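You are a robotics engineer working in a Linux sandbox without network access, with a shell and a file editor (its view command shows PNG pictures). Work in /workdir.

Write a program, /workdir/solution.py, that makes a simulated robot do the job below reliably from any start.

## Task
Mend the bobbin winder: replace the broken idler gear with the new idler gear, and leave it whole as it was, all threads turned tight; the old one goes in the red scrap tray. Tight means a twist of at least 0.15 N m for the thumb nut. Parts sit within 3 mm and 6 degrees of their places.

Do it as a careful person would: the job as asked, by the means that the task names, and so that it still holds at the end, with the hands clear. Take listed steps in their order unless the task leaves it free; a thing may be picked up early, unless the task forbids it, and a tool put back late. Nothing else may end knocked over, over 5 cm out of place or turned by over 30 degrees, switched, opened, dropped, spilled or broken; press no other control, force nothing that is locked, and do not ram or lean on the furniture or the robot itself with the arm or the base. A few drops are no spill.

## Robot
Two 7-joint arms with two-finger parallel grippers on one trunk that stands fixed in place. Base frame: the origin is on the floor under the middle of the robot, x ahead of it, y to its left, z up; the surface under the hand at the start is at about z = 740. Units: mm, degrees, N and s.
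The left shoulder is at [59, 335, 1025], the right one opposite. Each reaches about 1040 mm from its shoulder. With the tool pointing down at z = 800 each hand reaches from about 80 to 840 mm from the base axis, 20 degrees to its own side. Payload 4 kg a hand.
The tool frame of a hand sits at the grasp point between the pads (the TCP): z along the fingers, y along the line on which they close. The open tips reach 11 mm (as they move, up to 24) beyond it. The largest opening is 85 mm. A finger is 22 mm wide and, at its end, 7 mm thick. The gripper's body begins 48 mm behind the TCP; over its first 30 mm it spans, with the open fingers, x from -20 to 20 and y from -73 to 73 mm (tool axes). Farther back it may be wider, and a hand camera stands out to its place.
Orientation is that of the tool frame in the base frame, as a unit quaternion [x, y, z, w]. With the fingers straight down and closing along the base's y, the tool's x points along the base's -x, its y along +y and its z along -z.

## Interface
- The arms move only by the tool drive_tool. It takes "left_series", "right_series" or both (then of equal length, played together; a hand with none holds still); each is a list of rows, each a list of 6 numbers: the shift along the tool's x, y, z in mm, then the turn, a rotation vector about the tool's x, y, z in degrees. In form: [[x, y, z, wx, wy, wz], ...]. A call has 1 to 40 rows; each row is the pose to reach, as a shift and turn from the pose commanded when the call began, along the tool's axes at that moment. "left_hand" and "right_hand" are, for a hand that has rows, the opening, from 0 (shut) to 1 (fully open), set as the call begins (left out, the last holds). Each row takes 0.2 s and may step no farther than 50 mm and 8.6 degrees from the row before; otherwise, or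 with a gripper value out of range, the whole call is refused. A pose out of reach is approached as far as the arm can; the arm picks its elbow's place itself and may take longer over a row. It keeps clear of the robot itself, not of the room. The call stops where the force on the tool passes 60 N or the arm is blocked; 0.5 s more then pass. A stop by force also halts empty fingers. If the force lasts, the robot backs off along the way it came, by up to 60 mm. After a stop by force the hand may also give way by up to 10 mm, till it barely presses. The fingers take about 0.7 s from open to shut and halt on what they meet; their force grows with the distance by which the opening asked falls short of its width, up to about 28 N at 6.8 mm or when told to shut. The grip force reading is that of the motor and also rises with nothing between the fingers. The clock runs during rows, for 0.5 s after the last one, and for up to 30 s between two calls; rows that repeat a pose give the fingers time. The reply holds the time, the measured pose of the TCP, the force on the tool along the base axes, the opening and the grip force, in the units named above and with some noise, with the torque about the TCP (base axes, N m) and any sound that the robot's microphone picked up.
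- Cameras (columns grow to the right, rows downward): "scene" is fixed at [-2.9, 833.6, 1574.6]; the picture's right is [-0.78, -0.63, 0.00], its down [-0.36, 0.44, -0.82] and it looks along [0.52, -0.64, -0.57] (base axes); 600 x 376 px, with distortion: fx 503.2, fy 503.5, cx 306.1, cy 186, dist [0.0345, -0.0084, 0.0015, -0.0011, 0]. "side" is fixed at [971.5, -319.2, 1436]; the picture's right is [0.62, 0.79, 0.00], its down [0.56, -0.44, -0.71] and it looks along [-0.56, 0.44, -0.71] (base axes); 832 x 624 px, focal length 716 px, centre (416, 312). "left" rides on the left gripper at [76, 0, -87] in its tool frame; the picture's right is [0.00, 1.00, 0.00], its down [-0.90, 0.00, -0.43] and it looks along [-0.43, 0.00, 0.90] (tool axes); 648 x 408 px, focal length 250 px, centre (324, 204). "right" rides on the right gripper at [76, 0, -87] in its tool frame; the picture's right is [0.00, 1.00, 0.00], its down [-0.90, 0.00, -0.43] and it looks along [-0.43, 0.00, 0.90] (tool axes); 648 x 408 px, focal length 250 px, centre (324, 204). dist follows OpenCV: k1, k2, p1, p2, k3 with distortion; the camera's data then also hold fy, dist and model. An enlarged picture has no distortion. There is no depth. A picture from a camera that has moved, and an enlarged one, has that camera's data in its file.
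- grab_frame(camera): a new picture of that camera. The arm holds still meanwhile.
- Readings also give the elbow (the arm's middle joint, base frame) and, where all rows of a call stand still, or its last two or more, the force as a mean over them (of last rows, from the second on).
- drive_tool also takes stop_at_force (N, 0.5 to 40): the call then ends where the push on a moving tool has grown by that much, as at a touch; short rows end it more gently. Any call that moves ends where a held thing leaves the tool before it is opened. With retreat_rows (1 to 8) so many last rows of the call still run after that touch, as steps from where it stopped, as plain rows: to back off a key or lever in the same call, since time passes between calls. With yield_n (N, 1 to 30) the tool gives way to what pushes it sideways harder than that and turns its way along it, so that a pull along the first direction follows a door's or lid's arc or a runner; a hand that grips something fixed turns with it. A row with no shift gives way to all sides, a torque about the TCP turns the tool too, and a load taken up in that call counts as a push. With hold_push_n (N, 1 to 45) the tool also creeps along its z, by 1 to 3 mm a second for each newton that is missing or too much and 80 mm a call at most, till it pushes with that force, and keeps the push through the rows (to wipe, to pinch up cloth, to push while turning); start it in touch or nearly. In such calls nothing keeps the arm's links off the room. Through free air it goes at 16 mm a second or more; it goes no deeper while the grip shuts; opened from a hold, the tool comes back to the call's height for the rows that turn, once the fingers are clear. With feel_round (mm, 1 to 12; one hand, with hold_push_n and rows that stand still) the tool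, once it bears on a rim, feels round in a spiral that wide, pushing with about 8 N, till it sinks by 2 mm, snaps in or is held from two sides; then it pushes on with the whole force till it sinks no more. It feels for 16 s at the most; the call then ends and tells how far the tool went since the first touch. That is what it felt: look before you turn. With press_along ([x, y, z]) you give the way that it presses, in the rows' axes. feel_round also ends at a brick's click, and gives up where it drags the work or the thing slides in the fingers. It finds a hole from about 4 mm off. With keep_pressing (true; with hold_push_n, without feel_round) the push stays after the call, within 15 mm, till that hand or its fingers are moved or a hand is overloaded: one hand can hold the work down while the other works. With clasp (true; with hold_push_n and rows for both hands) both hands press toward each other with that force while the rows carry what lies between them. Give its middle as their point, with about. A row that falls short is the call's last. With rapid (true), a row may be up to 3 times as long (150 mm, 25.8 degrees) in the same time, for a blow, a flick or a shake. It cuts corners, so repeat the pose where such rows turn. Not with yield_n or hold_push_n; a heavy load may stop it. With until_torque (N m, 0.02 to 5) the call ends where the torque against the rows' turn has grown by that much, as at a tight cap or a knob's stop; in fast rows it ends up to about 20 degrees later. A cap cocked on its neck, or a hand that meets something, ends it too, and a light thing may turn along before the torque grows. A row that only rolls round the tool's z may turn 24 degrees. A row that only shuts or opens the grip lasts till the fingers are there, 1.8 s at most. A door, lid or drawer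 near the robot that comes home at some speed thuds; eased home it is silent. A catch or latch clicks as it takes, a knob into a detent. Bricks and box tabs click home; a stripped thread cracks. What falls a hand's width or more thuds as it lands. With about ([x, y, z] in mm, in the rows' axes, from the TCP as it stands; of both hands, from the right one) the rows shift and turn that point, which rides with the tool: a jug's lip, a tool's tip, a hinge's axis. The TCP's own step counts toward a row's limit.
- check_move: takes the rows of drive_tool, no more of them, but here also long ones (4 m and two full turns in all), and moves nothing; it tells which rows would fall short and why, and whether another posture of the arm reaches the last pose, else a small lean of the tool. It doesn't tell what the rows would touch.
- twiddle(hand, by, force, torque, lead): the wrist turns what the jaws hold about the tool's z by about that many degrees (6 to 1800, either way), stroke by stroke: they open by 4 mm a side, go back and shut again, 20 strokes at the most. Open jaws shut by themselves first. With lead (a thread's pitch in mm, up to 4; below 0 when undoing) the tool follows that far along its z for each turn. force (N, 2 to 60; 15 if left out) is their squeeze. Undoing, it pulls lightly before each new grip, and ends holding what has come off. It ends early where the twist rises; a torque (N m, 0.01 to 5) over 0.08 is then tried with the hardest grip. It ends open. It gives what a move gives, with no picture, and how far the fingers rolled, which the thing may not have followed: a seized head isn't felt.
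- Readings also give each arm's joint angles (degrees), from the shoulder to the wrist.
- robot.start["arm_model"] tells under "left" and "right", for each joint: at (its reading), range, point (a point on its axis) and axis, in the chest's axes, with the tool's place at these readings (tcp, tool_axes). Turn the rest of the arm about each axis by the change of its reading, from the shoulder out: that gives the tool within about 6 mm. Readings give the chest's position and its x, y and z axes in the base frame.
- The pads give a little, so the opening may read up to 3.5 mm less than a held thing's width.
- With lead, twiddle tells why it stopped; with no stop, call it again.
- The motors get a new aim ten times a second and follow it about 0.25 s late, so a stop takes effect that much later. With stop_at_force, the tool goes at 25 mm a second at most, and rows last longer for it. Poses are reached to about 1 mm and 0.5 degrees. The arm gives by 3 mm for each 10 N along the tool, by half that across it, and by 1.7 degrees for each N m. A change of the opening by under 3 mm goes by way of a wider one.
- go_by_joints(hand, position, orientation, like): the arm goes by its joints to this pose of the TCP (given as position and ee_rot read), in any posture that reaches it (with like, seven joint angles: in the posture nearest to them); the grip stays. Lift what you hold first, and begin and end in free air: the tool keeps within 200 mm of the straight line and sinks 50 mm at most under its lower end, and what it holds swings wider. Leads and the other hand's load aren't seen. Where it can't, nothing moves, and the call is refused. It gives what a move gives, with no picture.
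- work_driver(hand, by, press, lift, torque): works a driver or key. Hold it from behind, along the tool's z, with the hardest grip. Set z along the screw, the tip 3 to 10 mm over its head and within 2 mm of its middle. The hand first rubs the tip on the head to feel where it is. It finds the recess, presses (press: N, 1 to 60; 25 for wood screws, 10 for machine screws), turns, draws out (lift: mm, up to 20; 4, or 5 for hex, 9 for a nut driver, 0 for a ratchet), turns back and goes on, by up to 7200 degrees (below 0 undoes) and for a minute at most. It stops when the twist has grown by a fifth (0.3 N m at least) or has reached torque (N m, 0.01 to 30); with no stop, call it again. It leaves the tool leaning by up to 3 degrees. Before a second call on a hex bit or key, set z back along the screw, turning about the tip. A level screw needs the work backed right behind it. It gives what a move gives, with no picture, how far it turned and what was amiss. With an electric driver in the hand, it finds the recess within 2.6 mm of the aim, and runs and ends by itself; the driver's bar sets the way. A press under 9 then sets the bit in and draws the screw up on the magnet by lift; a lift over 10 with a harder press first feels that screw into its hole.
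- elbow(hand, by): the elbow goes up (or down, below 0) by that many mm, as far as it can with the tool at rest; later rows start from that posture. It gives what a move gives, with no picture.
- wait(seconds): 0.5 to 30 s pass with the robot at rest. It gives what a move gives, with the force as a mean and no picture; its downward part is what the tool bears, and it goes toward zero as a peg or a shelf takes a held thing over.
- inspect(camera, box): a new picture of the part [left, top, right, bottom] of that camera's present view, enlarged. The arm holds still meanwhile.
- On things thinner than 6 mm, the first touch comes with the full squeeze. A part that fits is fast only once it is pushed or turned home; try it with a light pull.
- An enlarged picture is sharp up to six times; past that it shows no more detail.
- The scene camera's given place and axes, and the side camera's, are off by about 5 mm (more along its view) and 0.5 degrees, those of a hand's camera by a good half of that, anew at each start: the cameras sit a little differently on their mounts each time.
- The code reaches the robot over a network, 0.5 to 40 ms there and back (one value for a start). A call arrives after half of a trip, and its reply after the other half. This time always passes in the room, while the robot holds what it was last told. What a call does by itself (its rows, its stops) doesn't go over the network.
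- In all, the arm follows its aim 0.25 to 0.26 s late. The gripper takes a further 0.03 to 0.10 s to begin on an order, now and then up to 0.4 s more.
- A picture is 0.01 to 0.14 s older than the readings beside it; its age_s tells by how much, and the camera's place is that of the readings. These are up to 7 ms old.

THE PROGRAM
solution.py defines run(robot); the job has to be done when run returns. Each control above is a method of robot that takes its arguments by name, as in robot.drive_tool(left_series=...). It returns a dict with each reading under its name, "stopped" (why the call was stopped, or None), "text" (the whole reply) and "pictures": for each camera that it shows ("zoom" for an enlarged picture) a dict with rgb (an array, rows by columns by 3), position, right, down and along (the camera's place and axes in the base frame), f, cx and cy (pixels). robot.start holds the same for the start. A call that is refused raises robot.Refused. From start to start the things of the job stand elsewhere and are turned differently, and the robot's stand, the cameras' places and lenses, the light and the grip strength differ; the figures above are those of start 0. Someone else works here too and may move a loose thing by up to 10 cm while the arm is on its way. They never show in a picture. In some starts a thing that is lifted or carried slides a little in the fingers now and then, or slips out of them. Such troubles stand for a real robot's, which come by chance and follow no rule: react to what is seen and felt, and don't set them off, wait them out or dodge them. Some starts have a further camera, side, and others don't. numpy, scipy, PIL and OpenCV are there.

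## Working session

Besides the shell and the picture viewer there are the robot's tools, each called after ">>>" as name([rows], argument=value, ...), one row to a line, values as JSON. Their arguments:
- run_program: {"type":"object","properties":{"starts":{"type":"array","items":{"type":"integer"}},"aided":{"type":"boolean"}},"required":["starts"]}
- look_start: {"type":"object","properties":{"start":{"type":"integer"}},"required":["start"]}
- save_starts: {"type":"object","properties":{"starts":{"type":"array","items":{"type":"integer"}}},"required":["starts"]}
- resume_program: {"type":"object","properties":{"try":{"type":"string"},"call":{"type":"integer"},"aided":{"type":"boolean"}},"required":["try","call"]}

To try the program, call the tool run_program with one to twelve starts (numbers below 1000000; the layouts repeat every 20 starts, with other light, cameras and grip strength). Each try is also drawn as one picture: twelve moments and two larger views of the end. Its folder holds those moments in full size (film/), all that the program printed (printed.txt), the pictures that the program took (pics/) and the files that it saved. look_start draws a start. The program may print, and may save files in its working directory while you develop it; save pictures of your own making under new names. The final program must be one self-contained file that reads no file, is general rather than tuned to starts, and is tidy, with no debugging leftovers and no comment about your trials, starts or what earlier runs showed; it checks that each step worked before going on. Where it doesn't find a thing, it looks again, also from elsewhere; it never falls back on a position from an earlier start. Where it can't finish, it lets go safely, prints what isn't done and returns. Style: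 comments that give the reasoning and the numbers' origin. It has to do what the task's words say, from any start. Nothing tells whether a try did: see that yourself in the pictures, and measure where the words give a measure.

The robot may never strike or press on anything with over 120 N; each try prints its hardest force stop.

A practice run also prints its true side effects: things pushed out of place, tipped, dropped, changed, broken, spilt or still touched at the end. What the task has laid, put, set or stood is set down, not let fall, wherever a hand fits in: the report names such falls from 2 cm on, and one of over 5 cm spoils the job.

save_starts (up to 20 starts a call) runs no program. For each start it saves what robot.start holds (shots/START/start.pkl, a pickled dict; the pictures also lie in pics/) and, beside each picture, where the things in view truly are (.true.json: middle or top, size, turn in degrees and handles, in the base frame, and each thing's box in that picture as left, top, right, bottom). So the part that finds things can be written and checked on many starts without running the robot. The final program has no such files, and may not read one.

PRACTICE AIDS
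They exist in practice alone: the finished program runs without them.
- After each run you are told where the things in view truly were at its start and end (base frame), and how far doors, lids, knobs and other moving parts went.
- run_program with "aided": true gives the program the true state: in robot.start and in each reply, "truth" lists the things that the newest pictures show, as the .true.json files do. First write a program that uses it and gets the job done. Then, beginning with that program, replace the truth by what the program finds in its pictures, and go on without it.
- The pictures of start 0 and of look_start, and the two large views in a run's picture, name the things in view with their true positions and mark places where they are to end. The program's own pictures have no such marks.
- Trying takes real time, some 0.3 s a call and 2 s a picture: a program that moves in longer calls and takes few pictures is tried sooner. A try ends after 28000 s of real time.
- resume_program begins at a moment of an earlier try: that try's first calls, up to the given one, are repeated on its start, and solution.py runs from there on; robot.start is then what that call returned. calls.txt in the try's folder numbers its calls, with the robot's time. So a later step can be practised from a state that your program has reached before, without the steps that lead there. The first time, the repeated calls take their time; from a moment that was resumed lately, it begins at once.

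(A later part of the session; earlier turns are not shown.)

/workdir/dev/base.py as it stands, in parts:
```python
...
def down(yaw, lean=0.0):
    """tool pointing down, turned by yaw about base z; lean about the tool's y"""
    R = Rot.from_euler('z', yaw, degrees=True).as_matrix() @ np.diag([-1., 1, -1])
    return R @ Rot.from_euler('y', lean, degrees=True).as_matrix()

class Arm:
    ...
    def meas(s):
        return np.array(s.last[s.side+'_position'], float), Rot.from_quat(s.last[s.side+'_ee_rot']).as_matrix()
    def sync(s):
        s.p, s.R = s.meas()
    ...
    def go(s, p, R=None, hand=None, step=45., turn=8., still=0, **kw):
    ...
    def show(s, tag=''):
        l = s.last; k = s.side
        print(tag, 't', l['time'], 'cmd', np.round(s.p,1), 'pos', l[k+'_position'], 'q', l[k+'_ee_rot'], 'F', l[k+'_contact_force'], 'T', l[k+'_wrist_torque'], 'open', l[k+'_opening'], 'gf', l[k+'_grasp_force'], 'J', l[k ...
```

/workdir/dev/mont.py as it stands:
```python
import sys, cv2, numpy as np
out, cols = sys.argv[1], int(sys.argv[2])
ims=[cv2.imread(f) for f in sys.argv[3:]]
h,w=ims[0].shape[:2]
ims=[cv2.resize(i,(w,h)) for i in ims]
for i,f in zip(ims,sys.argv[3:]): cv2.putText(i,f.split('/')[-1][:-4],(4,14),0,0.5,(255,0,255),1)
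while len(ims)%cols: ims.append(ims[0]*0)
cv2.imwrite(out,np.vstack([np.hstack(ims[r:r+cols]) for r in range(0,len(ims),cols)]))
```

```bash
cd /workdir; cat >> dev/base.py <<'EOF'

import json
class Rec:
    """logs every reply"""
    def __init__(s, robot):
        s._r = robot; s.start = robot.start; s.Refused = robot.Refused; s.n = 0; s.f = open('log.jsonl', 'w')
    def __getattr__(s, name):
        fn = getattr(s._r, name)
        def call(**kw):
            r = fn(**kw); s.n += 1
            d = {k: v for k, v in r.items() if k not in ('pictures', 'arm_model')}
            s.f.write(json.dumps({'n': s.n, 'call': name, 'kw': {k: v for k, v in kw.items() if 'series' not in k}, 'r': d}, default=lambda o: np.asarray(o).tolist())+'\n'); s.f.flush()
            return r
        return call

def truth(r, name):
    return [t for t in r.get('truth', []) if t['name'] == name]
def extra(r):
    return [l for l in r['text'].split('\n') if not l.startswith(('left_', 'right_', 'chest', 'time', 'left joints', 'right joints'))]
CAM = np.array([76., 0, -87]); ALONG = np.array([-0.431, 0, 0.902])
def zoom_at(robot, arm, pt, half):
    p, R = arm.meas()
    q = R.T @ (np.array(pt, float)-p) - CAM
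    z = q @ ALONG; u = 324+249.7*q[1]/z; v = 204+249.7*(q @ [-0.902, 0, -0.431])/z
    w = 249.7*half/z; h = w*408/648
    u = min(max(u, w), 648-w); v = min(max(v, h), 408-h)
    return robot.inspect(camera=arm.side, box=[int(u-w), int(v-h), int(u+w), int(v+h)])
EOF
cat > dev/e3.py <<'EOF'
POSE = (548.79, 115.13, -105.32)
def W(u, v, z):
    c, s = math.cos(math.radians(POSE[2])), math.sin(math.radians(POSE[2]))
    return np.array([POSE[0]+c*u-s*v, POSE[1]+s*u+c*v, z])
def run(robot):
    robot = Rec(robot)
    L = Arm(robot, 'left'); Rr = Arm(robot, 'right')
    Rr.go([380,-380,1080])
    th = POSE[2]
    side = lambda: robot.inspect(camera='side', box=[390, 270, 580, 420])
    # survey views
    for yaw in (th+90, th+180, th+270):
        R = down(yaw)
        L.go(W(0,0,900) - R[:,0]*20, R, still=2); L.show('view')
        zoom_at(robot, L, W(0,0,790), 120 if yaw != th+180 else 170)
        zoom_at(robot, L, W(-77,0,805), 45)
        zoom_at(robot, L, W(75,0,805), 45)
    R = down(th+90)
    L.go(W(-35,0,900), R, hand=36); L.show('over crank')
    L.go(W(-35,0,850), R, still=2); L.show('over crank')
    zoom_at(robot, L, W(-35,0,820), 50)
    L.go(W(-35,0,827), R, stop_at_force=8); L.show('at crank')
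    L.go(L.p, hand=0, still=2); L.show('grip')
    zoom_at(robot, L, W(-35,0,820), 50); side()
    for i in range(8):
        L.go(L.p+[0,0,2.5], still=2); L.show('pull'); print(extra(L.last), truth(L.last,'bobbin winder bed'), truth(L.last,'crank'))
    zoom_at(robot, L, W(-35,0,840), 50); side()
    L.go(L.p+[0,0,40], still=2); L.show('up')
    zoom_at(robot, L, W(-35,0,880), 50); side()
    robot.inspect(camera='scene', box=[260, 190, 380, 280])
EOF
cat dev/base.py dev/e3.py > solution.py
```

```text
(no output)
```

>>> run_program(starts=[0], aided=true)

```text
start 0: the program ran to its end; ended at 31 s after 34 calls; force stops 0; side effects: winder crank is still touched; picture: runs/004_start0/film.png
truly, at the start (base frame, mm): bobbin winder bed middle [549.0, 115.0, 773.0], turned -105.0 degrees; drive gear middle [558.0, 149.0, 784.0], turned -105.0 degrees; spindle gear middle [537.0, 74.0, 787.0], turned -105.0 degrees; idler gear middle [410.0, 50.0, 751.0], turned -7.0 degrees; bridge plate middle [549.0, 116.0, 790.0], turned -105.0 degrees; thumb nut middle [569.0, 189.0, 802.0], turned -105.0 degrees; thumb nut middle [529.0, 43.0, 802.0], turned -105.0 degrees; crank middle [542.0, 153.0, 820.0], turned -105.0 degrees; broken idler gear middle [545.0, 103.0, 773.0], turned -105.0 degrees; red scrap tray top [585.0, -157.0, 744.0], turned 100.0 degrees; spares dish middle [533.0, 362.0, 748.0], turned -101.0 degrees; scrap tray middle [585.0, -157.0, 748.0], turned -80.0 degrees; bobbin winder leaflet middle [782.0, 143.0, 873.0], turned -86.0 degrees
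truly, at the end (base frame, mm): bobbin winder bed middle [549.0, 115.0, 773.0], turned -105.0 degrees; drive gear middle [558.0, 149.0, 784.0], turned -106.0 degrees; spindle gear middle [537.0, 74.0, 787.0], turned -105.0 degrees; idler gear middle [410.0, 50.0, 751.0], turned -7.0 degrees; bridge plate middle [549.0, 116.0, 790.0], turned -105.0 degrees; thumb nut middle [569.0, 189.0, 802.0], turned -105.0 degrees; thumb nut middle [529.0, 43.0, 802.0], turned -105.0 degrees; crank middle [542.0, 153.0, 881.0], turned -106.0 degrees; broken idler gear middle [545.0, 103.0, 773.0], turned -105.0 degrees; red scrap tray top [585.0, -157.0, 744.0], turned 100.0 degrees; bobbin winder leaflet middle [782.0, 143.0, 873.0], turned -86.0 degrees; spares dish middle [533.0, 362.0, 748.0], turned -101.0 degrees; scrap tray middle [585.0, -157.0, 748.0], turned -80.0 degrees
.7, 156.4] stop None
[] [{'name': 'bobbin winder bed', 'centre': [549.0, 115.0, 773.0], 'size': [190.0, 96.0, 66.0], 'yaw': -105.0, 'tilt': 0, 'foot_top_z': [740.0, 806.0]}] [{'name': 'crank', 'centre': [542.0, 153.0, 829.0], 'size': [22.0, 55.0, 47.0], 'yaw': -106.0, 'tilt': 0, 'foot_top_z': [806.0, 853.0]}]
pull t 26.3 cmd [557.6 148.8 839. ] pos [557.4, 148.2, 838.0] q [0.132, 0.991, 0.001, 0.0] F [1.0, -0.3, -0.6] T [-0.03, -0.02, -0.01] open 21.8 gf 28.0 J [3.7, 45.5, -28.6, 84.9, 24.4, 55.9, 156.3] stop None
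[] [{'name': 'bobbin winder bed', 'centre': [549.0, 115.0, 773.0], 'size': [190.0, 96.0, 66.0], 'yaw': -105.0, 'tilt': 0, 'foot_top_z': [740.0, 806.0]}] [{'name': 'crank', 'centre': [542.0, 153.0, 831.0], 'size': [22.0, 55.0, 47.0], 'yaw': -106.0, 'tilt': 0, 'foot_top_z': [808.0, 855.0]}]
pull t 27.4 cmd [557.6 148.8 841.5] pos [557.4, 148.1, 841.0] q [0.132, 0.991, 0.001, 0.0] F [0.2, -0.2, -0.4] T [-0.03, -0.02, 0.0] open 21.8 gf 27.9 J [3.6, 45.3, -28.7, 84.7, 24.3, 56.3, 156.4] stop None
[] [{'name': 'bobbin winder bed', 'centre': [549.0, 115.0, 773.0], 'size': [190.0, 96.0, 66.0], 'yaw': -105.0, 'tilt': 0, 'foot_top_z': [740.0, 806.0]}] [{'name': 'crank', 'centre': [542.0, 153.0, 834.0], 'size': [22.0, 55.0, 47.0], 'yaw': -106.0, 'tilt': 0, 'foot_top_z': [810.0, 857.0]}]
pull t 28.6 cmd [557.6 148.8 844. ] pos [557.4, 148.4, 844.5] q [0.132, 0.991, 0.0, 0.0] F [0.0, 0.0, -0.5] T [0.0, -0.02, 0.02] open 21.8 gf 27.8 J [3.5, 45.0, -28.9, 84.5, 24.2, 56.7, 156.5] stop None
[] [{'name': 'bobbin winder bed', 'centre': [549.0, 115.0, 773.0], 'size': [190.0, 96.0, 66.0], 'yaw': -105.0, 'tilt': 0, 'foot_top_z': [740.0, 806.0]}] [{'name': 'crank', 'centre': [542.0, 153.0, 837.0], 'size': [22.0, 55.0, 47.0], 'yaw': -106.0, 'tilt': 0, 'foot_top_z': [814.0, 861.0]}]
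pull t 29.8 cmd [557.6 148.8 846.5] pos [557.7, 148.1, 847.4] q [0.132, 0.991, 0.001, 0.0] F [-0.3, 0.3, -1.1] T [-0.03, 0.0, 0.03] open 21.8 gf 28.1 J [3.5, 44.8, -29.0, 84.4, 24.1, 57.1, 156.6] stop None
[] [{'name': 'bobbin winder bed', 'centre': [549.0, 115.0, 773.0], 'size': [190.0, 96.0, 66.0], 'yaw': -105.0, 'tilt': 0, 'foot_top_z': [740.0, 806.0]}] [{'name': 'crank', 'centre': [542.0, 153.0, 840.0], 'size': [22.0, 55.0, 47.0], 'yaw': -106.0, 'tilt': 0, 'foot_top_z': [817.0, 864.0]}]
up t 30.9 cmd [557.6 148.8 886.5] pos [557.9, 149.0, 887.8] q [0.132, 0.991, 0.001, 0.0] F [0.3, -0.9, 0.1] T [-0.02, 0.0, -0.01] open 21.8 gf 27.3 J [2.7, 41.9, -30.6, 81.6, 22.6, 62.6, 158.0] stop None
```

```bash
cd /workdir; R=runs/004_start0; ls $R $R/pics | grep -v json | tr '\n' ' '; grep -v '^\[' $R/printed.txt | cut -c1-190; python3 dev/mont.py v/m.jpg 3 $(ls $R/pics/*zoom.png | head -12)
```

```text
runs/004_start0: calls.txt film film.png pics printed.txt solution.py  runs/004_start0/pics: 000_left.png 000_right.png 000_scene.png 000_side.png 003_zoom.png 004_zoom.png 005_zoom.png 008_zoom.png 009_zoom.png 010_zoom.png 012_zoom.png 013_zoom.png 014_zoom.png 018_zoom.png 021_zoom.png 022_zoom.png 033_zoom.png 034_zoom.png 036_zoom.png 037_zoom.png 038_zoom.png view t 4.8 cmd [568.1 109.8 900. ] pos [567.5, 108.5, 899.5] q [0.134, 0.991, 0.001, 0.002] F [-0.1, -0.1, 0.1] T [0.02, -0.02, -0.01] open 85.2 gf 0.0 J [7.6, 43.8, -30.2, 75.3, 22.5, 66.6,
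view t 8.1 cmd [554.1 134.4 900. ] pos [554.1, 133.1, 900.1] q [-0.607, 0.795, 0.001, -0.001] F [-0.3, -0.3, -0.7] T [-0.03, -0.03, 0.0] open 85.2 gf 0.1 J [17.1, 37.9, -7.8, 80.7, 5.4, 62.0
view t 11.4 cmd [529.5 120.4 900. ] pos [529.4, 120.6, 900.6] q [0.991, -0.135, 0.0, 0.001] F [0.4, 0.4, -0.4] T [0.01, 0.0, 0.0] open 85.2 gf 0.0 J [33.2, 35.4, 15.4, 85.6, -10.3, 60.3, 0.0
over crank t 16.6 cmd [558.  148.9 900. ] pos [558.2, 149.0, 899.6] q [0.134, 0.991, 0.0, 0.0] F [-0.2, -0.1, -0.7] T [-0.04, 0.02, 0.0] open 36.0 gf 0.1 J [2.3, 41.3, -31.4, 80.7, 22.5, 64.
over crank t 17.9 cmd [558.  148.9 850. ] pos [557.4, 148.4, 850.0] q [0.132, 0.991, 0.001, 0.0] F [0.4, 0.0, -0.8] T [0.0, 0.04, 0.0] open 36.0 gf 0.0 J [3.6, 44.5, -28.8, 84.3, 23.7, 57.3,
at crank t 19.4 cmd [557.6 148.8 826.5] pos [557.6, 148.8, 826.5] q [0.132, 0.991, 0.001, 0.0] F [0.3, 0.6, 0.4] T [0.02, 0.03, 0.0] open 36.0 gf 0.0 J [3.9, 46.4, -28.1, 85.5, 24.9, 54.4, 1
grip t 20.7 cmd [557.6 148.8 826.5] pos [557.7, 148.9, 826.8] q [0.132, 0.991, 0.001, 0.0] F [0.1, 0.1, -0.3] T [-0.03, 0.0, -0.01] open 21.8 gf 27.7 J [3.9, 46.4, -28.1, 85.5, 24.9, 54.4, 1
pull t 21.8 cmd [557.6 148.8 829. ] pos [557.6, 148.9, 829.0] q [0.132, 0.991, 0.001, -0.001] F [0.1, 0.0, -3.0] T [-0.05, 0.01, -0.02] open 21.8 gf 27.4 J [3.8, 46.2, -28.2, 85.4, 24.8, 54.
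pull t 22.9 cmd [557.6 148.8 831.5] pos [557.6, 148.9, 829.0] q [0.132, 0.991, 0.0, -0.001] F [-0.5, 0.3, -4.4] T [0.01, -0.05, 0.0] open 21.8 gf 27.7 J [3.8, 46.2, -28.2, 85.4, 24.8, 54.7, 
pull t 24.1 cmd [557.6 148.8 834. ] pos [558.6, 148.6, 834.2] q [0.132, 0.991, 0.0, 0.0] F [0.4, -0.3, -0.3] T [0.0, -0.02, -0.01] open 21.8 gf 27.6 J [3.7, 45.9, -28.4, 84.9, 24.6, 55.5, 15
pull t 25.2 cmd [557.6 148.8 836.5] pos [558.1, 148.8, 836.4] q [0.132, 0.991, 0.001, 0.0] F [0.9, -0.7, -0.4] T [0.01, 0.0, 0.01] open 21.8 gf 27.7 J [3.7, 45.7, -28.5, 84.9, 24.5, 55.7, 15
pull t 26.3 cmd [557.6 148.8 839. ] pos [557.4, 148.2, 838.0] q [0.132, 0.991, 0.001, 0.0] F [1.0, -0.3, -0.6] T [-0.03, -0.02, -0.01] open 21.8 gf 28.0 J [3.7, 45.5, -28.6, 84.9, 24.4, 55.9
pull t 27.4 cmd [557.6 148.8 841.5] pos [557.4, 148.1, 841.0] q [0.132, 0.991, 0.001, 0.0] F [0.2, -0.2, -0.4] T [-0.03, -0.02, 0.0] open 21.8 gf 27.9 J [3.6, 45.3, -28.7, 84.7, 24.3, 56.3, 
pull t 28.6 cmd [557.6 148.8 844. ] pos [557.4, 148.4, 844.5] q [0.132, 0.991, 0.0, 0.0] F [0.0, 0.0, -0.5] T [0.0, -0.02, 0.02] open 21.8 gf 27.8 J [3.5, 45.0, -28.9, 84.5, 24.2, 56.7, 156.
pull t 29.8 cmd [557.6 148.8 846.5] pos [557.7, 148.1, 847.4] q [0.132, 0.991, 0.001, 0.0] F [-0.3, 0.3, -1.1] T [-0.03, 0.0, 0.03] open 21.8 gf 28.1 J [3.5, 44.8, -29.0, 84.4, 24.1, 57.1, 1
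up t 30.9 cmd [557.6 148.8 886.5] pos [557.9, 149.0, 887.8] q [0.132, 0.991, 0.001, 0.0] F [0.3, -0.9, 0.1] T [-0.02, 0.0, -0.01] open 21.8 gf 27.3 J [2.7, 41.9, -30.6, 81.6, 22.6, 62.6, 158
```

View /workdir/v/m.jpg

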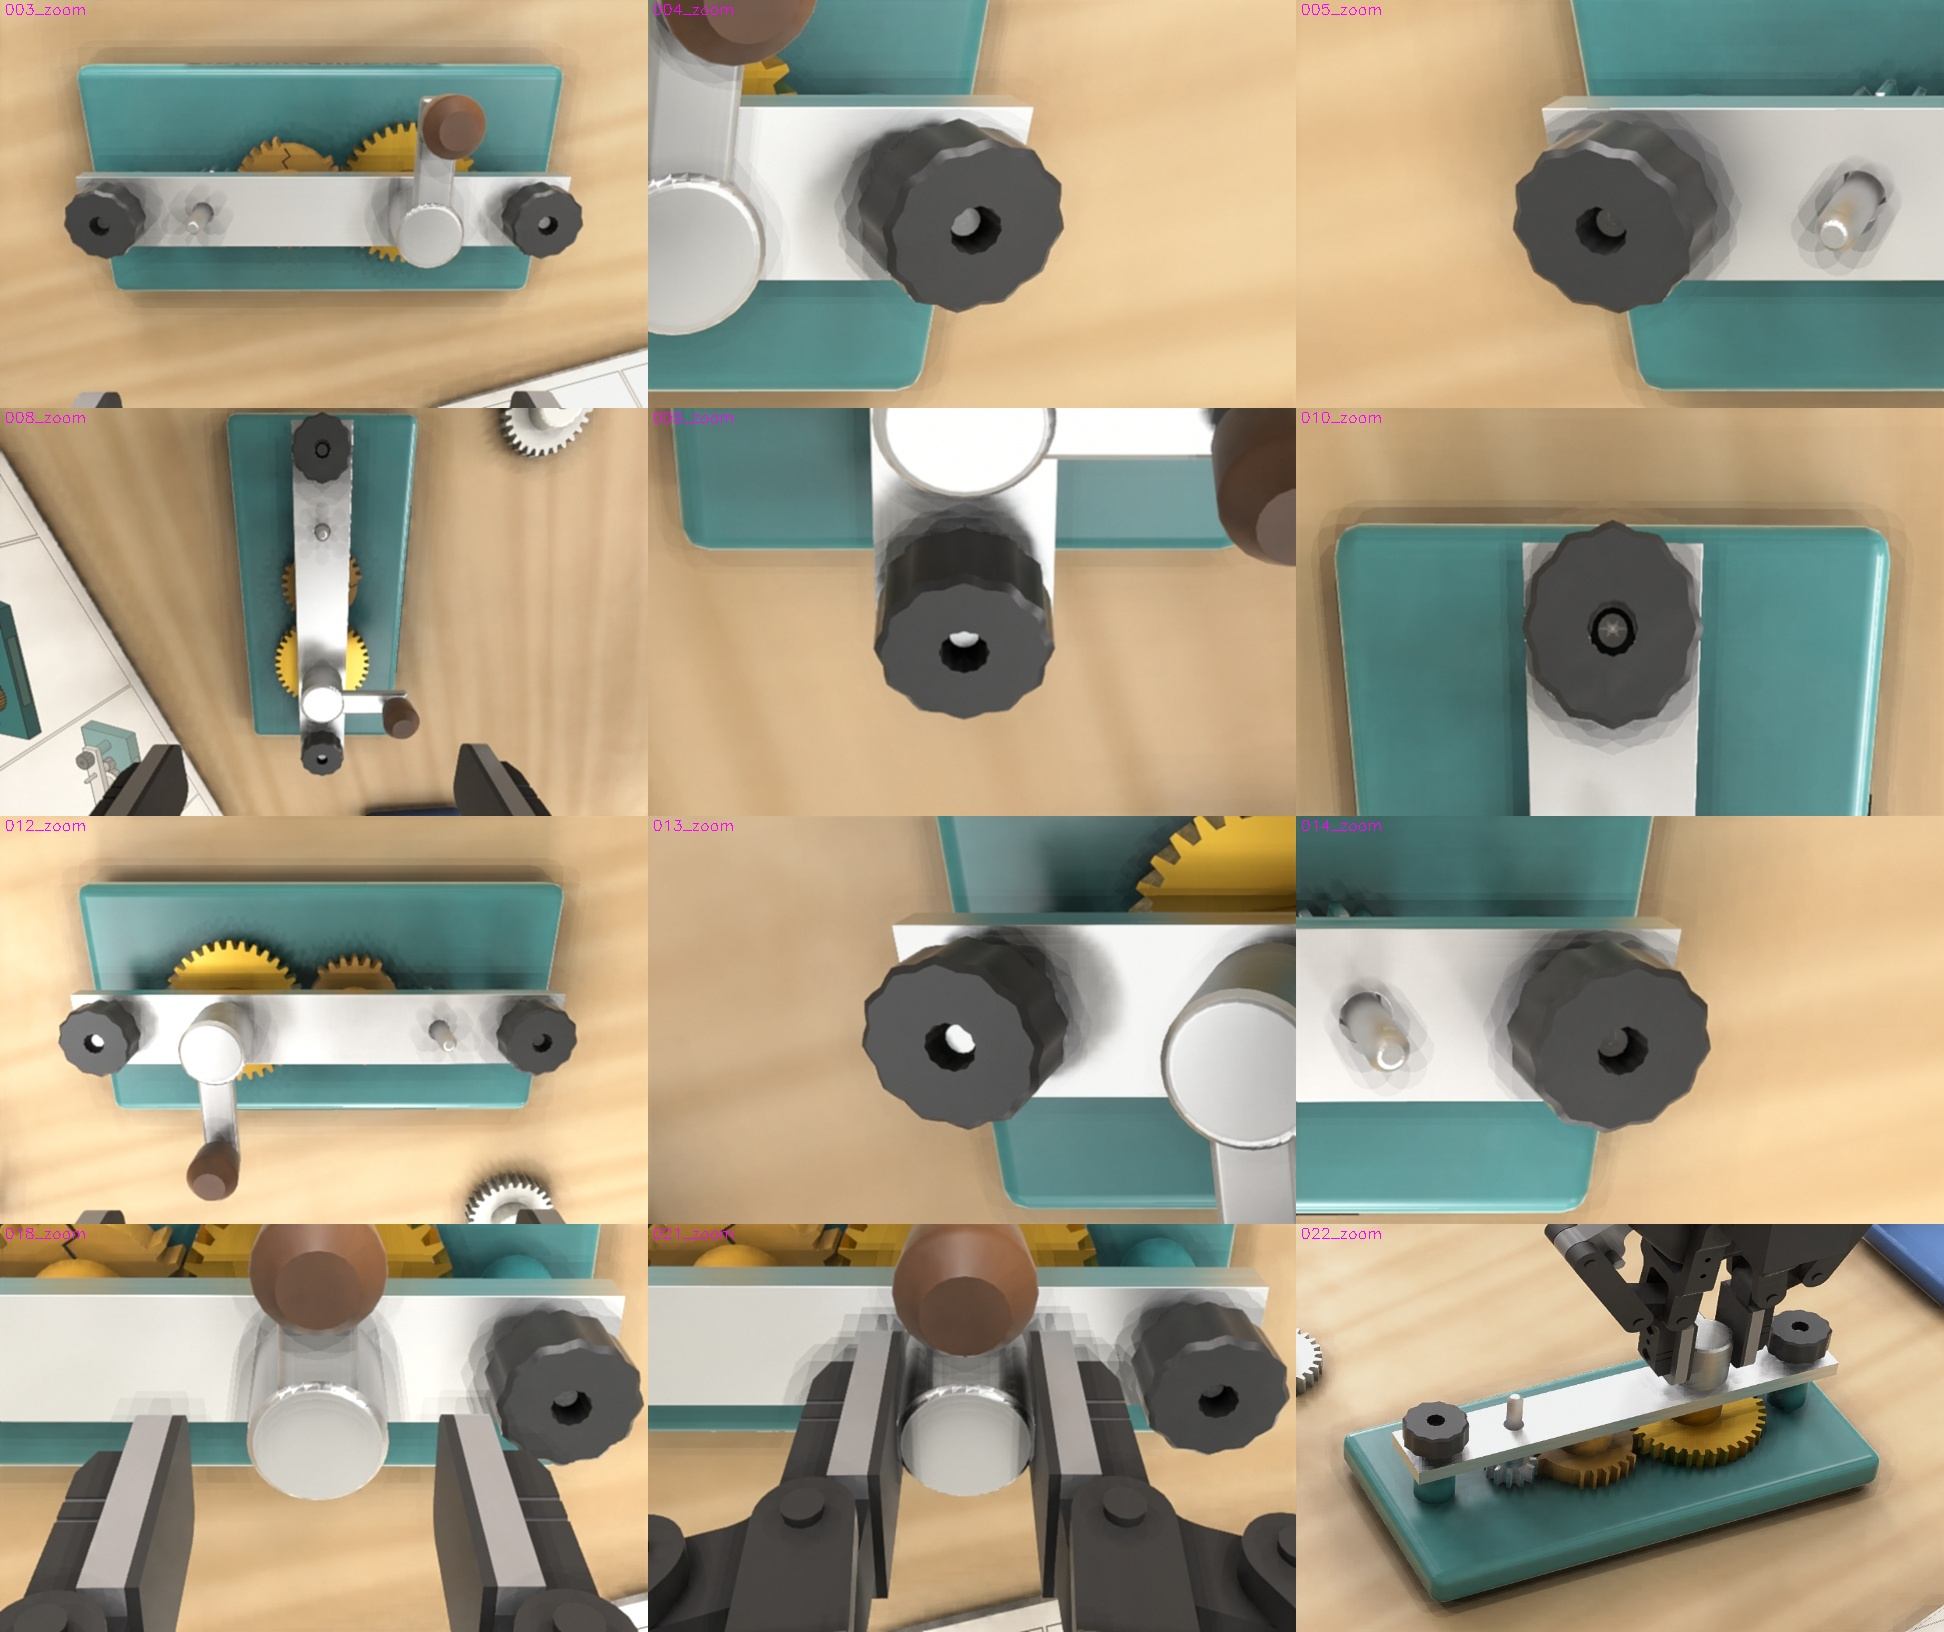

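```bash
cd /workdir; ls . pics; R=runs/004_start0; python3 dev/mont.py v/m.jpg 3 $(ls $R/pics/*zoom.png | tail -5)
```

```text
.:
dev
pics
runs
shots
solution.py
start0
v

pics:
```

View /workdir/v/m.jpg

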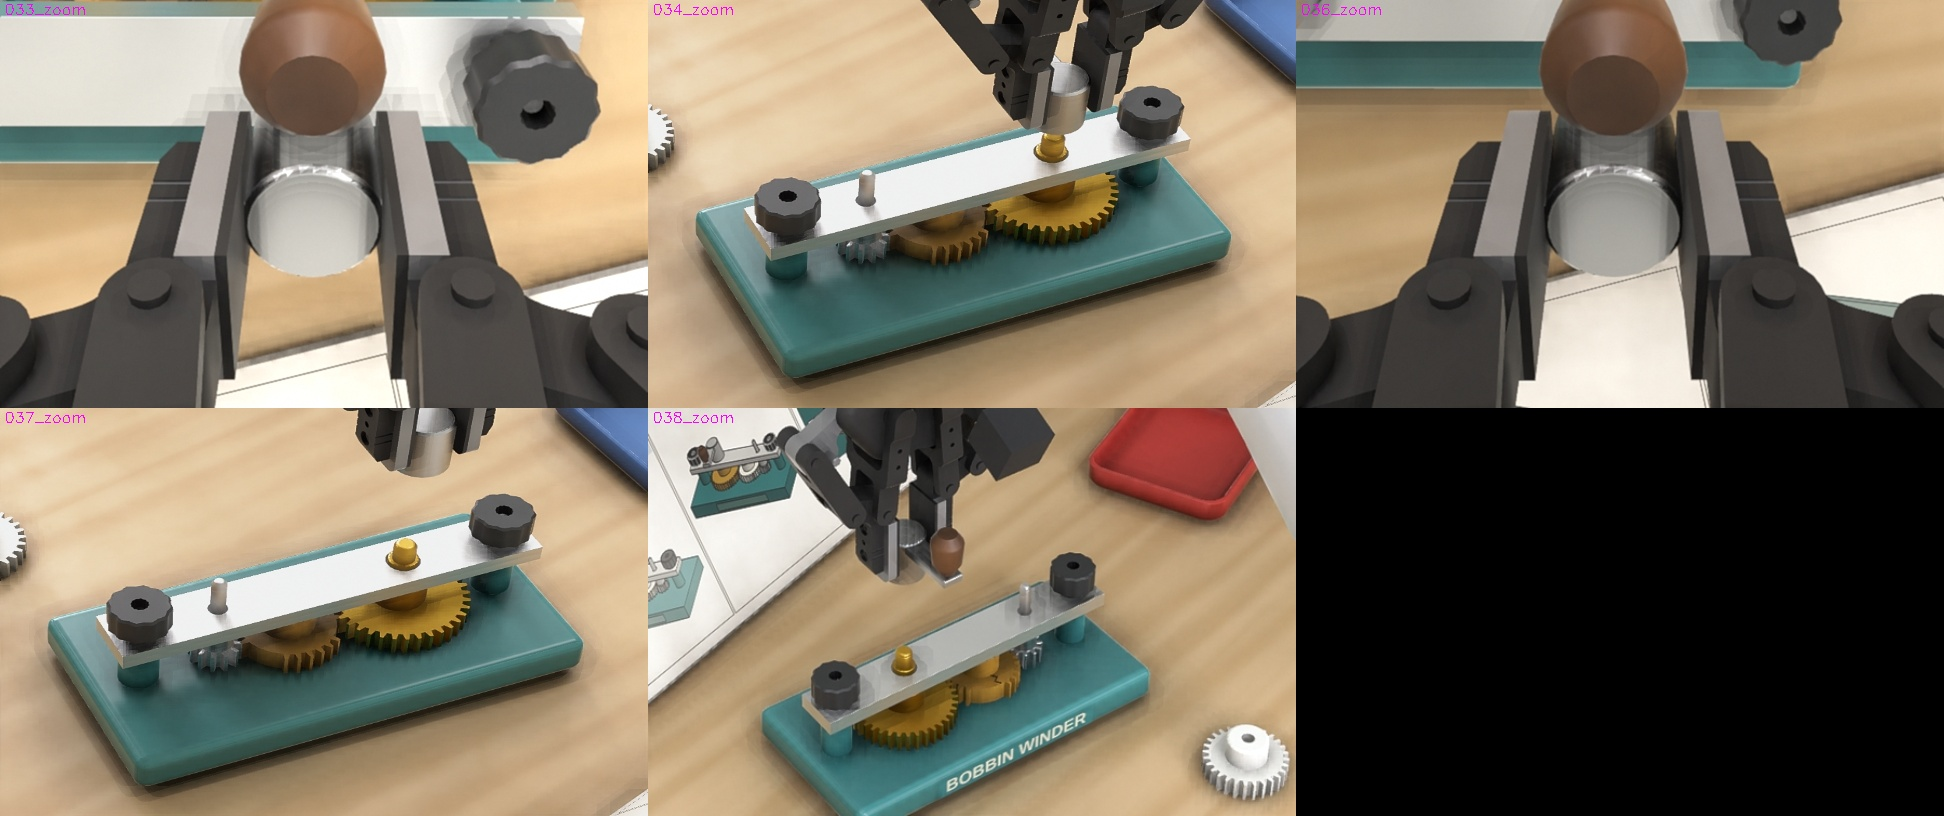

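```bash
cd /workdir; sed -i "s/log.jsonl/log.txt/" dev/base.py; python3 - <<'EOF'
s=open('/workdir/dev/base.py').read()
s=s.replace("        print(tag, 't', l['time'], 'cmd', np.round(s.p,1), 'pos', l[k+'_position'], 'q', l[k+'_ee_rot'], 'F', l[k+'_contact_force'], 'T', l[k+'_wrist_torque'], 'open', l[k+'_opening'], 'gf', l[k+'_grasp_force'], 'J', l[k+'_joint angles'], 'stop', l['stopped'])",
"        note(s.r.n, tag, 't', l['time'], 'cmd', np.round(s.p,1), 'pos', l[k+'_position'], 'yaw', round(yaw_of(s.meas()[1]),1), 'F', l[k+'_contact_force'], 'Tz', l[k+'_wrist_torque'][2], 'o', l[k+'_opening'], 'gf', l[k+'_grasp_force'], l['stopped'] or '', extra(l) or '')")
s+='''
_NF = open('notes.txt', 'w')
def note(*a):
    print(*a, file=_NF); _NF.flush()
def yaw_of(R): return math.degrees(math.atan2(-R[1,0], -R[0,0]))
def tr(r, *names):
    note('    ', [(t['name'], t['centre'], t['yaw'], t['tilt'], t['foot_top_z']) for n in names for t in truth(r, n)])
'''
open('/workdir/dev/base.py','w').write(s)
EOF
cat > dev/e4.py <<'EOF'
POSE = (548.79, 115.13, -105.32)
def W(u, v, z):
    c, s = math.cos(math.radians(POSE[2])), math.sin(math.radians(POSE[2]))
    return np.array([POSE[0]+c*u-s*v, POSE[1]+s*u+c*v, z])
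def run(robot):
    robot = Rec(robot)
    L = Arm(robot, 'left'); Rr = Arm(robot, 'right')
    Rr.go([380,-380,1080])
    th = POSE[2]
    side = lambda: robot.inspect(camera='side', box=[390, 270, 580, 420])
    def put(xy, z, op, R=None):
        L.go([xy[0], xy[1], 900], R); L.go([xy[0], xy[1], z+8]); L.show('low')
        L.go([xy[0], xy[1], z-4], stop_at_force=3, step=2); L.show('touch')
        L.go(L.p, hand=op, still=1); L.go(L.p+[0,0,60]); L.show('left it')
        zoom_at(robot, L, [xy[0], xy[1], 755], 60)
        L.go([xy[0], xy[1], 900])
    R = down(th+90)
    L.go(W(-35,0,900), R, hand=36)
    L.go(W(-35,0,827), R, step=20, still=1); L.show('at crank')
    L.go(L.p, hand=0, still=1); L.show('grip')
    L.go(L.p+[0,0,16], step=2); L.show('pull')
    L.go(L.p+[0,0,50])
    put([400, 200], 827-56, 40); tr(L.last, 'crank')
    for u, xy in ((-77, [400, 280]), (75, [460, 280])):
        R = down(th+180)
        L.go(W(u,0,900), R, hand=36)
        L.go(W(u,0,845), still=2); zoom_at(robot, L, W(u,0,810), 40)
        L.go(W(u,0,820.5), step=10, still=2); L.show('at nut')
        for i in range(4):
            L.last = robot.twiddle(hand='left', by=-720, force=25, lead=-1.0); L.sync(); L.show('twiddle'); tr(L.last, 'thumb nut')
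            side()
            if L.last['left_opening'] < 26: break
        zoom_at(robot, L, L.p+[0,0,-10], 40)
        L.go(L.p+[0,0,15], step=3); L.show('lift'); tr(L.last, 'thumb nut'); side()
        L.go(L.p+[0,0,50])
        put(xy, 820.5-54, 40, R); tr(L.last, 'thumb nut')
    for yaw in (th+90, th+180):
        R = down(yaw)
        L.go(W(0,0,890) - R[:,0]*20, R, still=2); L.show('view')
        zoom_at(robot, L, W(0,0,790), 120 if yaw != th+180 else 170)
        zoom_at(robot, L, W(-56,0,800), 45)
        zoom_at(robot, L, W(59,0,800), 45)
    side()
EOF
cat dev/base.py dev/e4.py > solution.py
```

```text
(no output)
```

>>> run_program(starts=[0], aided=true)

```text
start 0: the program ran to its end; ended at 482 s after 66 calls; force stops 0; side effects: none; picture: runs/005_start0/film.png
truly, at the start (base frame, mm): bobbin winder bed middle [549.0, 115.0, 773.0], turned -105.0 degrees; drive gear middle [558.0, 149.0, 784.0], turned -105.0 degrees; spindle gear middle [537.0, 74.0, 787.0], turned -105.0 degrees; idler gear middle [410.0, 50.0, 751.0], turned -7.0 degrees; bridge plate middle [549.0, 116.0, 790.0], turned -105.0 degrees; thumb nut middle [569.0, 189.0, 802.0], turned -105.0 degrees; thumb nut middle [529.0, 43.0, 802.0], turned -105.0 degrees; crank middle [542.0, 153.0, 820.0], turned -105.0 degrees; broken idler gear middle [545.0, 103.0, 773.0], turned -105.0 degrees; red scrap tray top [585.0, -157.0, 744.0], turned 100.0 degrees; spares dish middle [533.0, 362.0, 748.0], turned -101.0 degrees; scrap tray middle [585.0, -157.0, 748.0], turned -80.0 degrees; bobbin winder leaflet middle [782.0, 143.0, 873.0], turned -86.0 degrees
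truly, at the end (base frame, mm): bobbin winder bed middle [549.0, 115.0, 773.0], turned -106.0 degrees; drive gear middle [558.0, 149.0, 784.0], turned -106.0 degrees; spindle gear middle [537.0, 74.0, 787.0], turned -92.0 degrees; idler gear middle [410.0, 50.0, 751.0], turned -7.0 degrees; bridge plate middle [550.0, 117.0, 790.0], turned -106.0 degrees; thumb nut middle [400.0, 280.0, 748.0], turned 76.0 degrees; thumb nut middle [481.0, 207.0, 748.0], turned 22.0 degrees; crank middle [372.0, 213.0, 757.0], turned -104.0 degrees; broken idler gear middle [545.0, 103.0, 773.0], turned -106.0 degrees; red scrap tray top [585.0, -157.0, 744.0], turned 100.0 degrees; bobbin winder leaflet middle [782.0, 143.0, 873.0], turned -86.0 degrees; spares dish middle [533.0, 362.0, 748.0], turned -101.0 degrees; scrap tray middle [585.0, -157.0, 748.0], turned -80.0 degrees
```

```bash
cd /workdir; R=runs/005_start0; ls $R; cat $R/notes.txt; python3 dev/mont.py v/m.jpg 4 $(ls $R/pics/*zoom.png)
```

```text
calls.txt
film
film.png
log.txt
notes.txt
pics
printed.txt
solution.py
3 at crank t 7.2 cmd [558.  148.9 827. ] pos [558.2, 148.8, 826.9] yaw -15.1 F [0.5, 1.0, -0.2] Tz 0.0 o 36.1 gf 0.0  
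4 grip t 8.3 cmd [558.  148.9 827. ] pos [558.3, 148.9, 826.9] yaw -15.1 F [-0.1, -0.1, 0.3] Tz -0.02 o 21.9 gf 27.9  
5 pull t 10.4 cmd [558.  148.9 843. ] pos [559.1, 148.7, 842.9] yaw -15.1 F [0.4, -0.6, 1.0] Tz -0.03 o 21.9 gf 28.1  ['heard: pop']
8 low t 15.3 cmd [400. 200. 779.] pos [398.6, 199.0, 780.5] yaw -15.1 F [0.6, -0.2, -1.0] Tz 0.01 o 21.9 gf 27.7  
9 touch t 17.1 cmd [400.  199.6 770.7] pos [400.0, 199.6, 770.7] yaw -15.1 F [0.3, 1.0, -0.1] Tz 0.0 o 21.9 gf 28.0 stopped in row 6 (left hand): the force on the tool changed by as much as was asked; the commanded pose now lies on the row's line, as far along as the tool got ["stopped in row 6 (left hand): the force on the tool changed by as much as was asked; the commanded pose now lies on the row's line, as far along as the tool got"]
11 left it t 19.1 cmd [400.  199.6 830.7] pos [399.7, 199.1, 829.8] yaw -15.2 F [-0.3, -0.6, -0.4] Tz -0.03 o 40.0 gf 0.0  
     [('crank', [372.0, 213.0, 757.0], -104.0, 32, [722.0, 793.0])]
17 at nut t 25.8 cmd [569.1 189.4 820.5] pos [568.6, 188.2, 819.0] yaw 74.4 F [0.7, 0.0, -0.2] Tz -0.05 o 36.0 gf 0.2  
18 twiddle t 85.1 cmd [569.2 189.7 821. ] pos [569.2, 189.7, 821.0] yaw -105.8 F [0.0, 0.1, -0.6] Tz 0.01 o 35.6 gf 0.1  ['fingers rolled: -720.0', 'strokes: 5']
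     [('thumb nut', [569.0, 189.0, 804.0], -106.0, 0, [796.0, 812.0]), ('thumb nut', [529.0, 43.0, 802.0], -105.0, 0, [794.0, 810.0])]
20 twiddle t 157.2 cmd [568.9 189.1 822.8] pos [568.9, 189.1, 822.8] yaw -105.8 F [0.3, 0.1, 0.0] Tz 0.0 o 35.6 gf 0.0  ['fingers rolled: -720.0', 'strokes: 6']
     [('thumb nut', [569.0, 189.0, 806.0], -106.0, 0, [798.0, 814.0]), ('thumb nut', [529.0, 43.0, 802.0], -105.0, 0, [794.0, 810.0])]
22 twiddle t 228.7 cmd [569.5 188.5 830.6] pos [569.5, 188.5, 830.6] yaw -105.8 F [0.3, -0.5, -0.4] Tz -0.03 o 24.1 gf 28.2 it has come off its thread and is still held ['fingers rolled: -720.0', 'strokes: 6', 'stopped: it has come off its thread and is still held']
     [('thumb nut', [569.0, 189.0, 814.0], -105.0, 0, [805.0, 822.0]), ('thumb nut', [529.0, 43.0, 802.0], -105.0, 0, [794.0, 810.0])]
25 lift t 230.3 cmd [569.5 188.5 845.6] pos [568.8, 189.6, 845.8] yaw -105.8 F [0.4, -0.8, -0.3] Tz -0.04 o 24.1 gf 28.2  
     [('thumb nut', [569.0, 190.0, 829.0], -105.0, 0, [821.0, 837.0]), ('thumb nut', [529.0, 43.0, 802.0], -105.0, 0, [794.0, 810.0])]
29 low t 237.6 cmd [400.  280.  774.5] pos [399.2, 279.5, 775.5] yaw 75.0 F [0.7, -0.3, -0.7] Tz 0.03 o 24.1 gf 27.8  
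30 touch t 239.4 cmd [400.3 280.1 765. ] pos [400.3, 280.1, 765.0] yaw 75.0 F [0.2, -0.3, 1.2] Tz 0.02 o 24.1 gf 28.1 stopped in row 6 (left hand): the force on the tool changed by as much as was asked; the commanded pose now lies on the row's line, as far along as the tool got ["stopped in row 6 (left hand): the force on the tool changed by as much as was asked; the commanded pose now lies on the row's line, as far along as the tool got"]
32 left it t 241.6 cmd [400.3 280.1 825. ] pos [401.0, 279.6, 824.8] yaw 75.0 F [1.3, 0.0, -0.2] Tz 0.01 o 39.5 gf 0.1  
     [('thumb nut', [400.0, 280.0, 748.0], 76.0, 0, [740.0, 756.0]), ('thumb nut', [529.0, 43.0, 802.0], -105.0, 0, [794.0, 810.0])]
38 at nut t 247.3 cmd [529.   42.8 820.5] pos [526.4, 40.5, 820.2] yaw 74.6 F [0.2, 0.1, 0.2] Tz 0.01 o 35.9 gf 0.1  
39 twiddle t 309.3 cmd [528.4  40.9 824.2] pos [528.4, 40.9, 824.2] yaw -15.6 F [-0.1, -2.0, 0.5] Tz 0.03 o 56.7 gf 0.0  ['fingers rolled: -604.0', 'strokes: 5']
     [('thumb nut', [400.0, 280.0, 748.0], 76.0, 0, [740.0, 756.0]), ('thumb nut', [529.0, 43.0, 804.0], 141.0, 0, [796.0, 812.0])]
41 twiddle t 378.1 cmd [528.3  43.1 827.4] pos [528.3, 43.1, 827.4] yaw -15.2 F [-0.2, -0.5, -0.7] Tz 0.0 o 34.5 gf 0.1  ['fingers rolled: -720.0', 'strokes: 5']
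     [('thumb nut', [400.0, 280.0, 748.0], 76.0, 0, [740.0, 756.0]), ('thumb nut', [529.0, 43.0, 806.0], 142.0, 0, [798.0, 814.0])]
43 twiddle t 446.9 cmd [529.8  42.3 829. ] pos [529.8, 42.3, 829.0] yaw -15.1 F [0.2, 0.3, -0.3] Tz -0.02 o 34.5 gf 0.1  ['fingers rolled: -720.0', 'strokes: 5']
     [('thumb nut', [400.0, 280.0, 748.0], 76.0, 0, [740.0, 756.0]), ('thumb nut', [529.0, 43.0, 808.0], 143.0, 0, [800.0, 816.0])]
45 twiddle t 465.3 cmd [526.9  42.6 834.5] pos [526.9, 42.6, 834.5] yaw -15.1 F [0.0, 0.5, 0.9] Tz -0.02 o 22.2 gf 28.1 it has come off its thread and is still held ['fingers rolled: -180.0', 'strokes: 2', 'stopped: it has come off its thread and is still held']
     [('thumb nut', [400.0, 280.0, 748.0], 76.0, 0, [740.0, 756.0]), ('thumb nut', [528.0, 42.0, 813.0], -37.0, 1, [805.0, 821.0])]
48 lift t 466.8 cmd [526.9  42.6 849.5] pos [527.2, 43.0, 850.0] yaw -15.1 F [-0.8, 0.1, 0.9] Tz 0.0 o 22.2 gf 28.1  
     [('thumb nut', [400.0, 280.0, 748.0], 76.0, 0, [740.0, 756.0]), ('thumb nut', [529.0, 43.0, 829.0], -37.0, 1, [821.0, 837.0])]
52 low t 471.3 cmd [460.  280.  774.5] pos [479.4, 206.2, 817.2] yaw 46.8 F [0.0, -0.9, -0.2] Tz -0.04 o 22.2 gf 27.4  ['left hand out of reach, approached as far as the arm can: row 3 (row 3: joint 6, 7 at its end (1 is at the shoulder); short by 44.0 mm and 0.0 degrees)']
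53 touch t 473.0 cmd [478.7 206.9 806.8] pos [478.7, 206.9, 806.8] yaw 46.3 F [-0.1, 0.4, -0.6] Tz 0.0 o 22.2 gf 27.8  
55 left it t 475.8 cmd [478.7 206.9 866.8] pos [480.7, 205.9, 866.0] yaw 46.3 F [-0.3, -0.7, 0.0] Tz -0.01 o 40.3 gf 0.1  
     [('thumb nut', [400.0, 280.0, 748.0], 76.0, 0, [740.0, 756.0]), ('thumb nut', [481.0, 207.0, 748.0], 22.0, 0, [740.0, 756.0])]
58 view t 480.0 cmd [568.1 109.8 890. ] pos [568.7, 109.9, 888.3] yaw -14.9 F [0.2, 1.0, -0.2] Tz 0.0 o 40.3 gf 0.1  
62 view t 482.1 cmd [554.1 134.4 890. ] pos [562.2, 122.2, 888.2] yaw 22.5 F [-0.3, 0.4, -0.4] Tz -0.02 o 40.3 gf 0.0  ['left hand out of reach, approached as far as the arm can: row 6 (row 6: joint 6, 7 at its end (1 is at the shoulder); short by 0.0 mm and 7.0 degrees)']
```

View /workdir/v/m.jpg

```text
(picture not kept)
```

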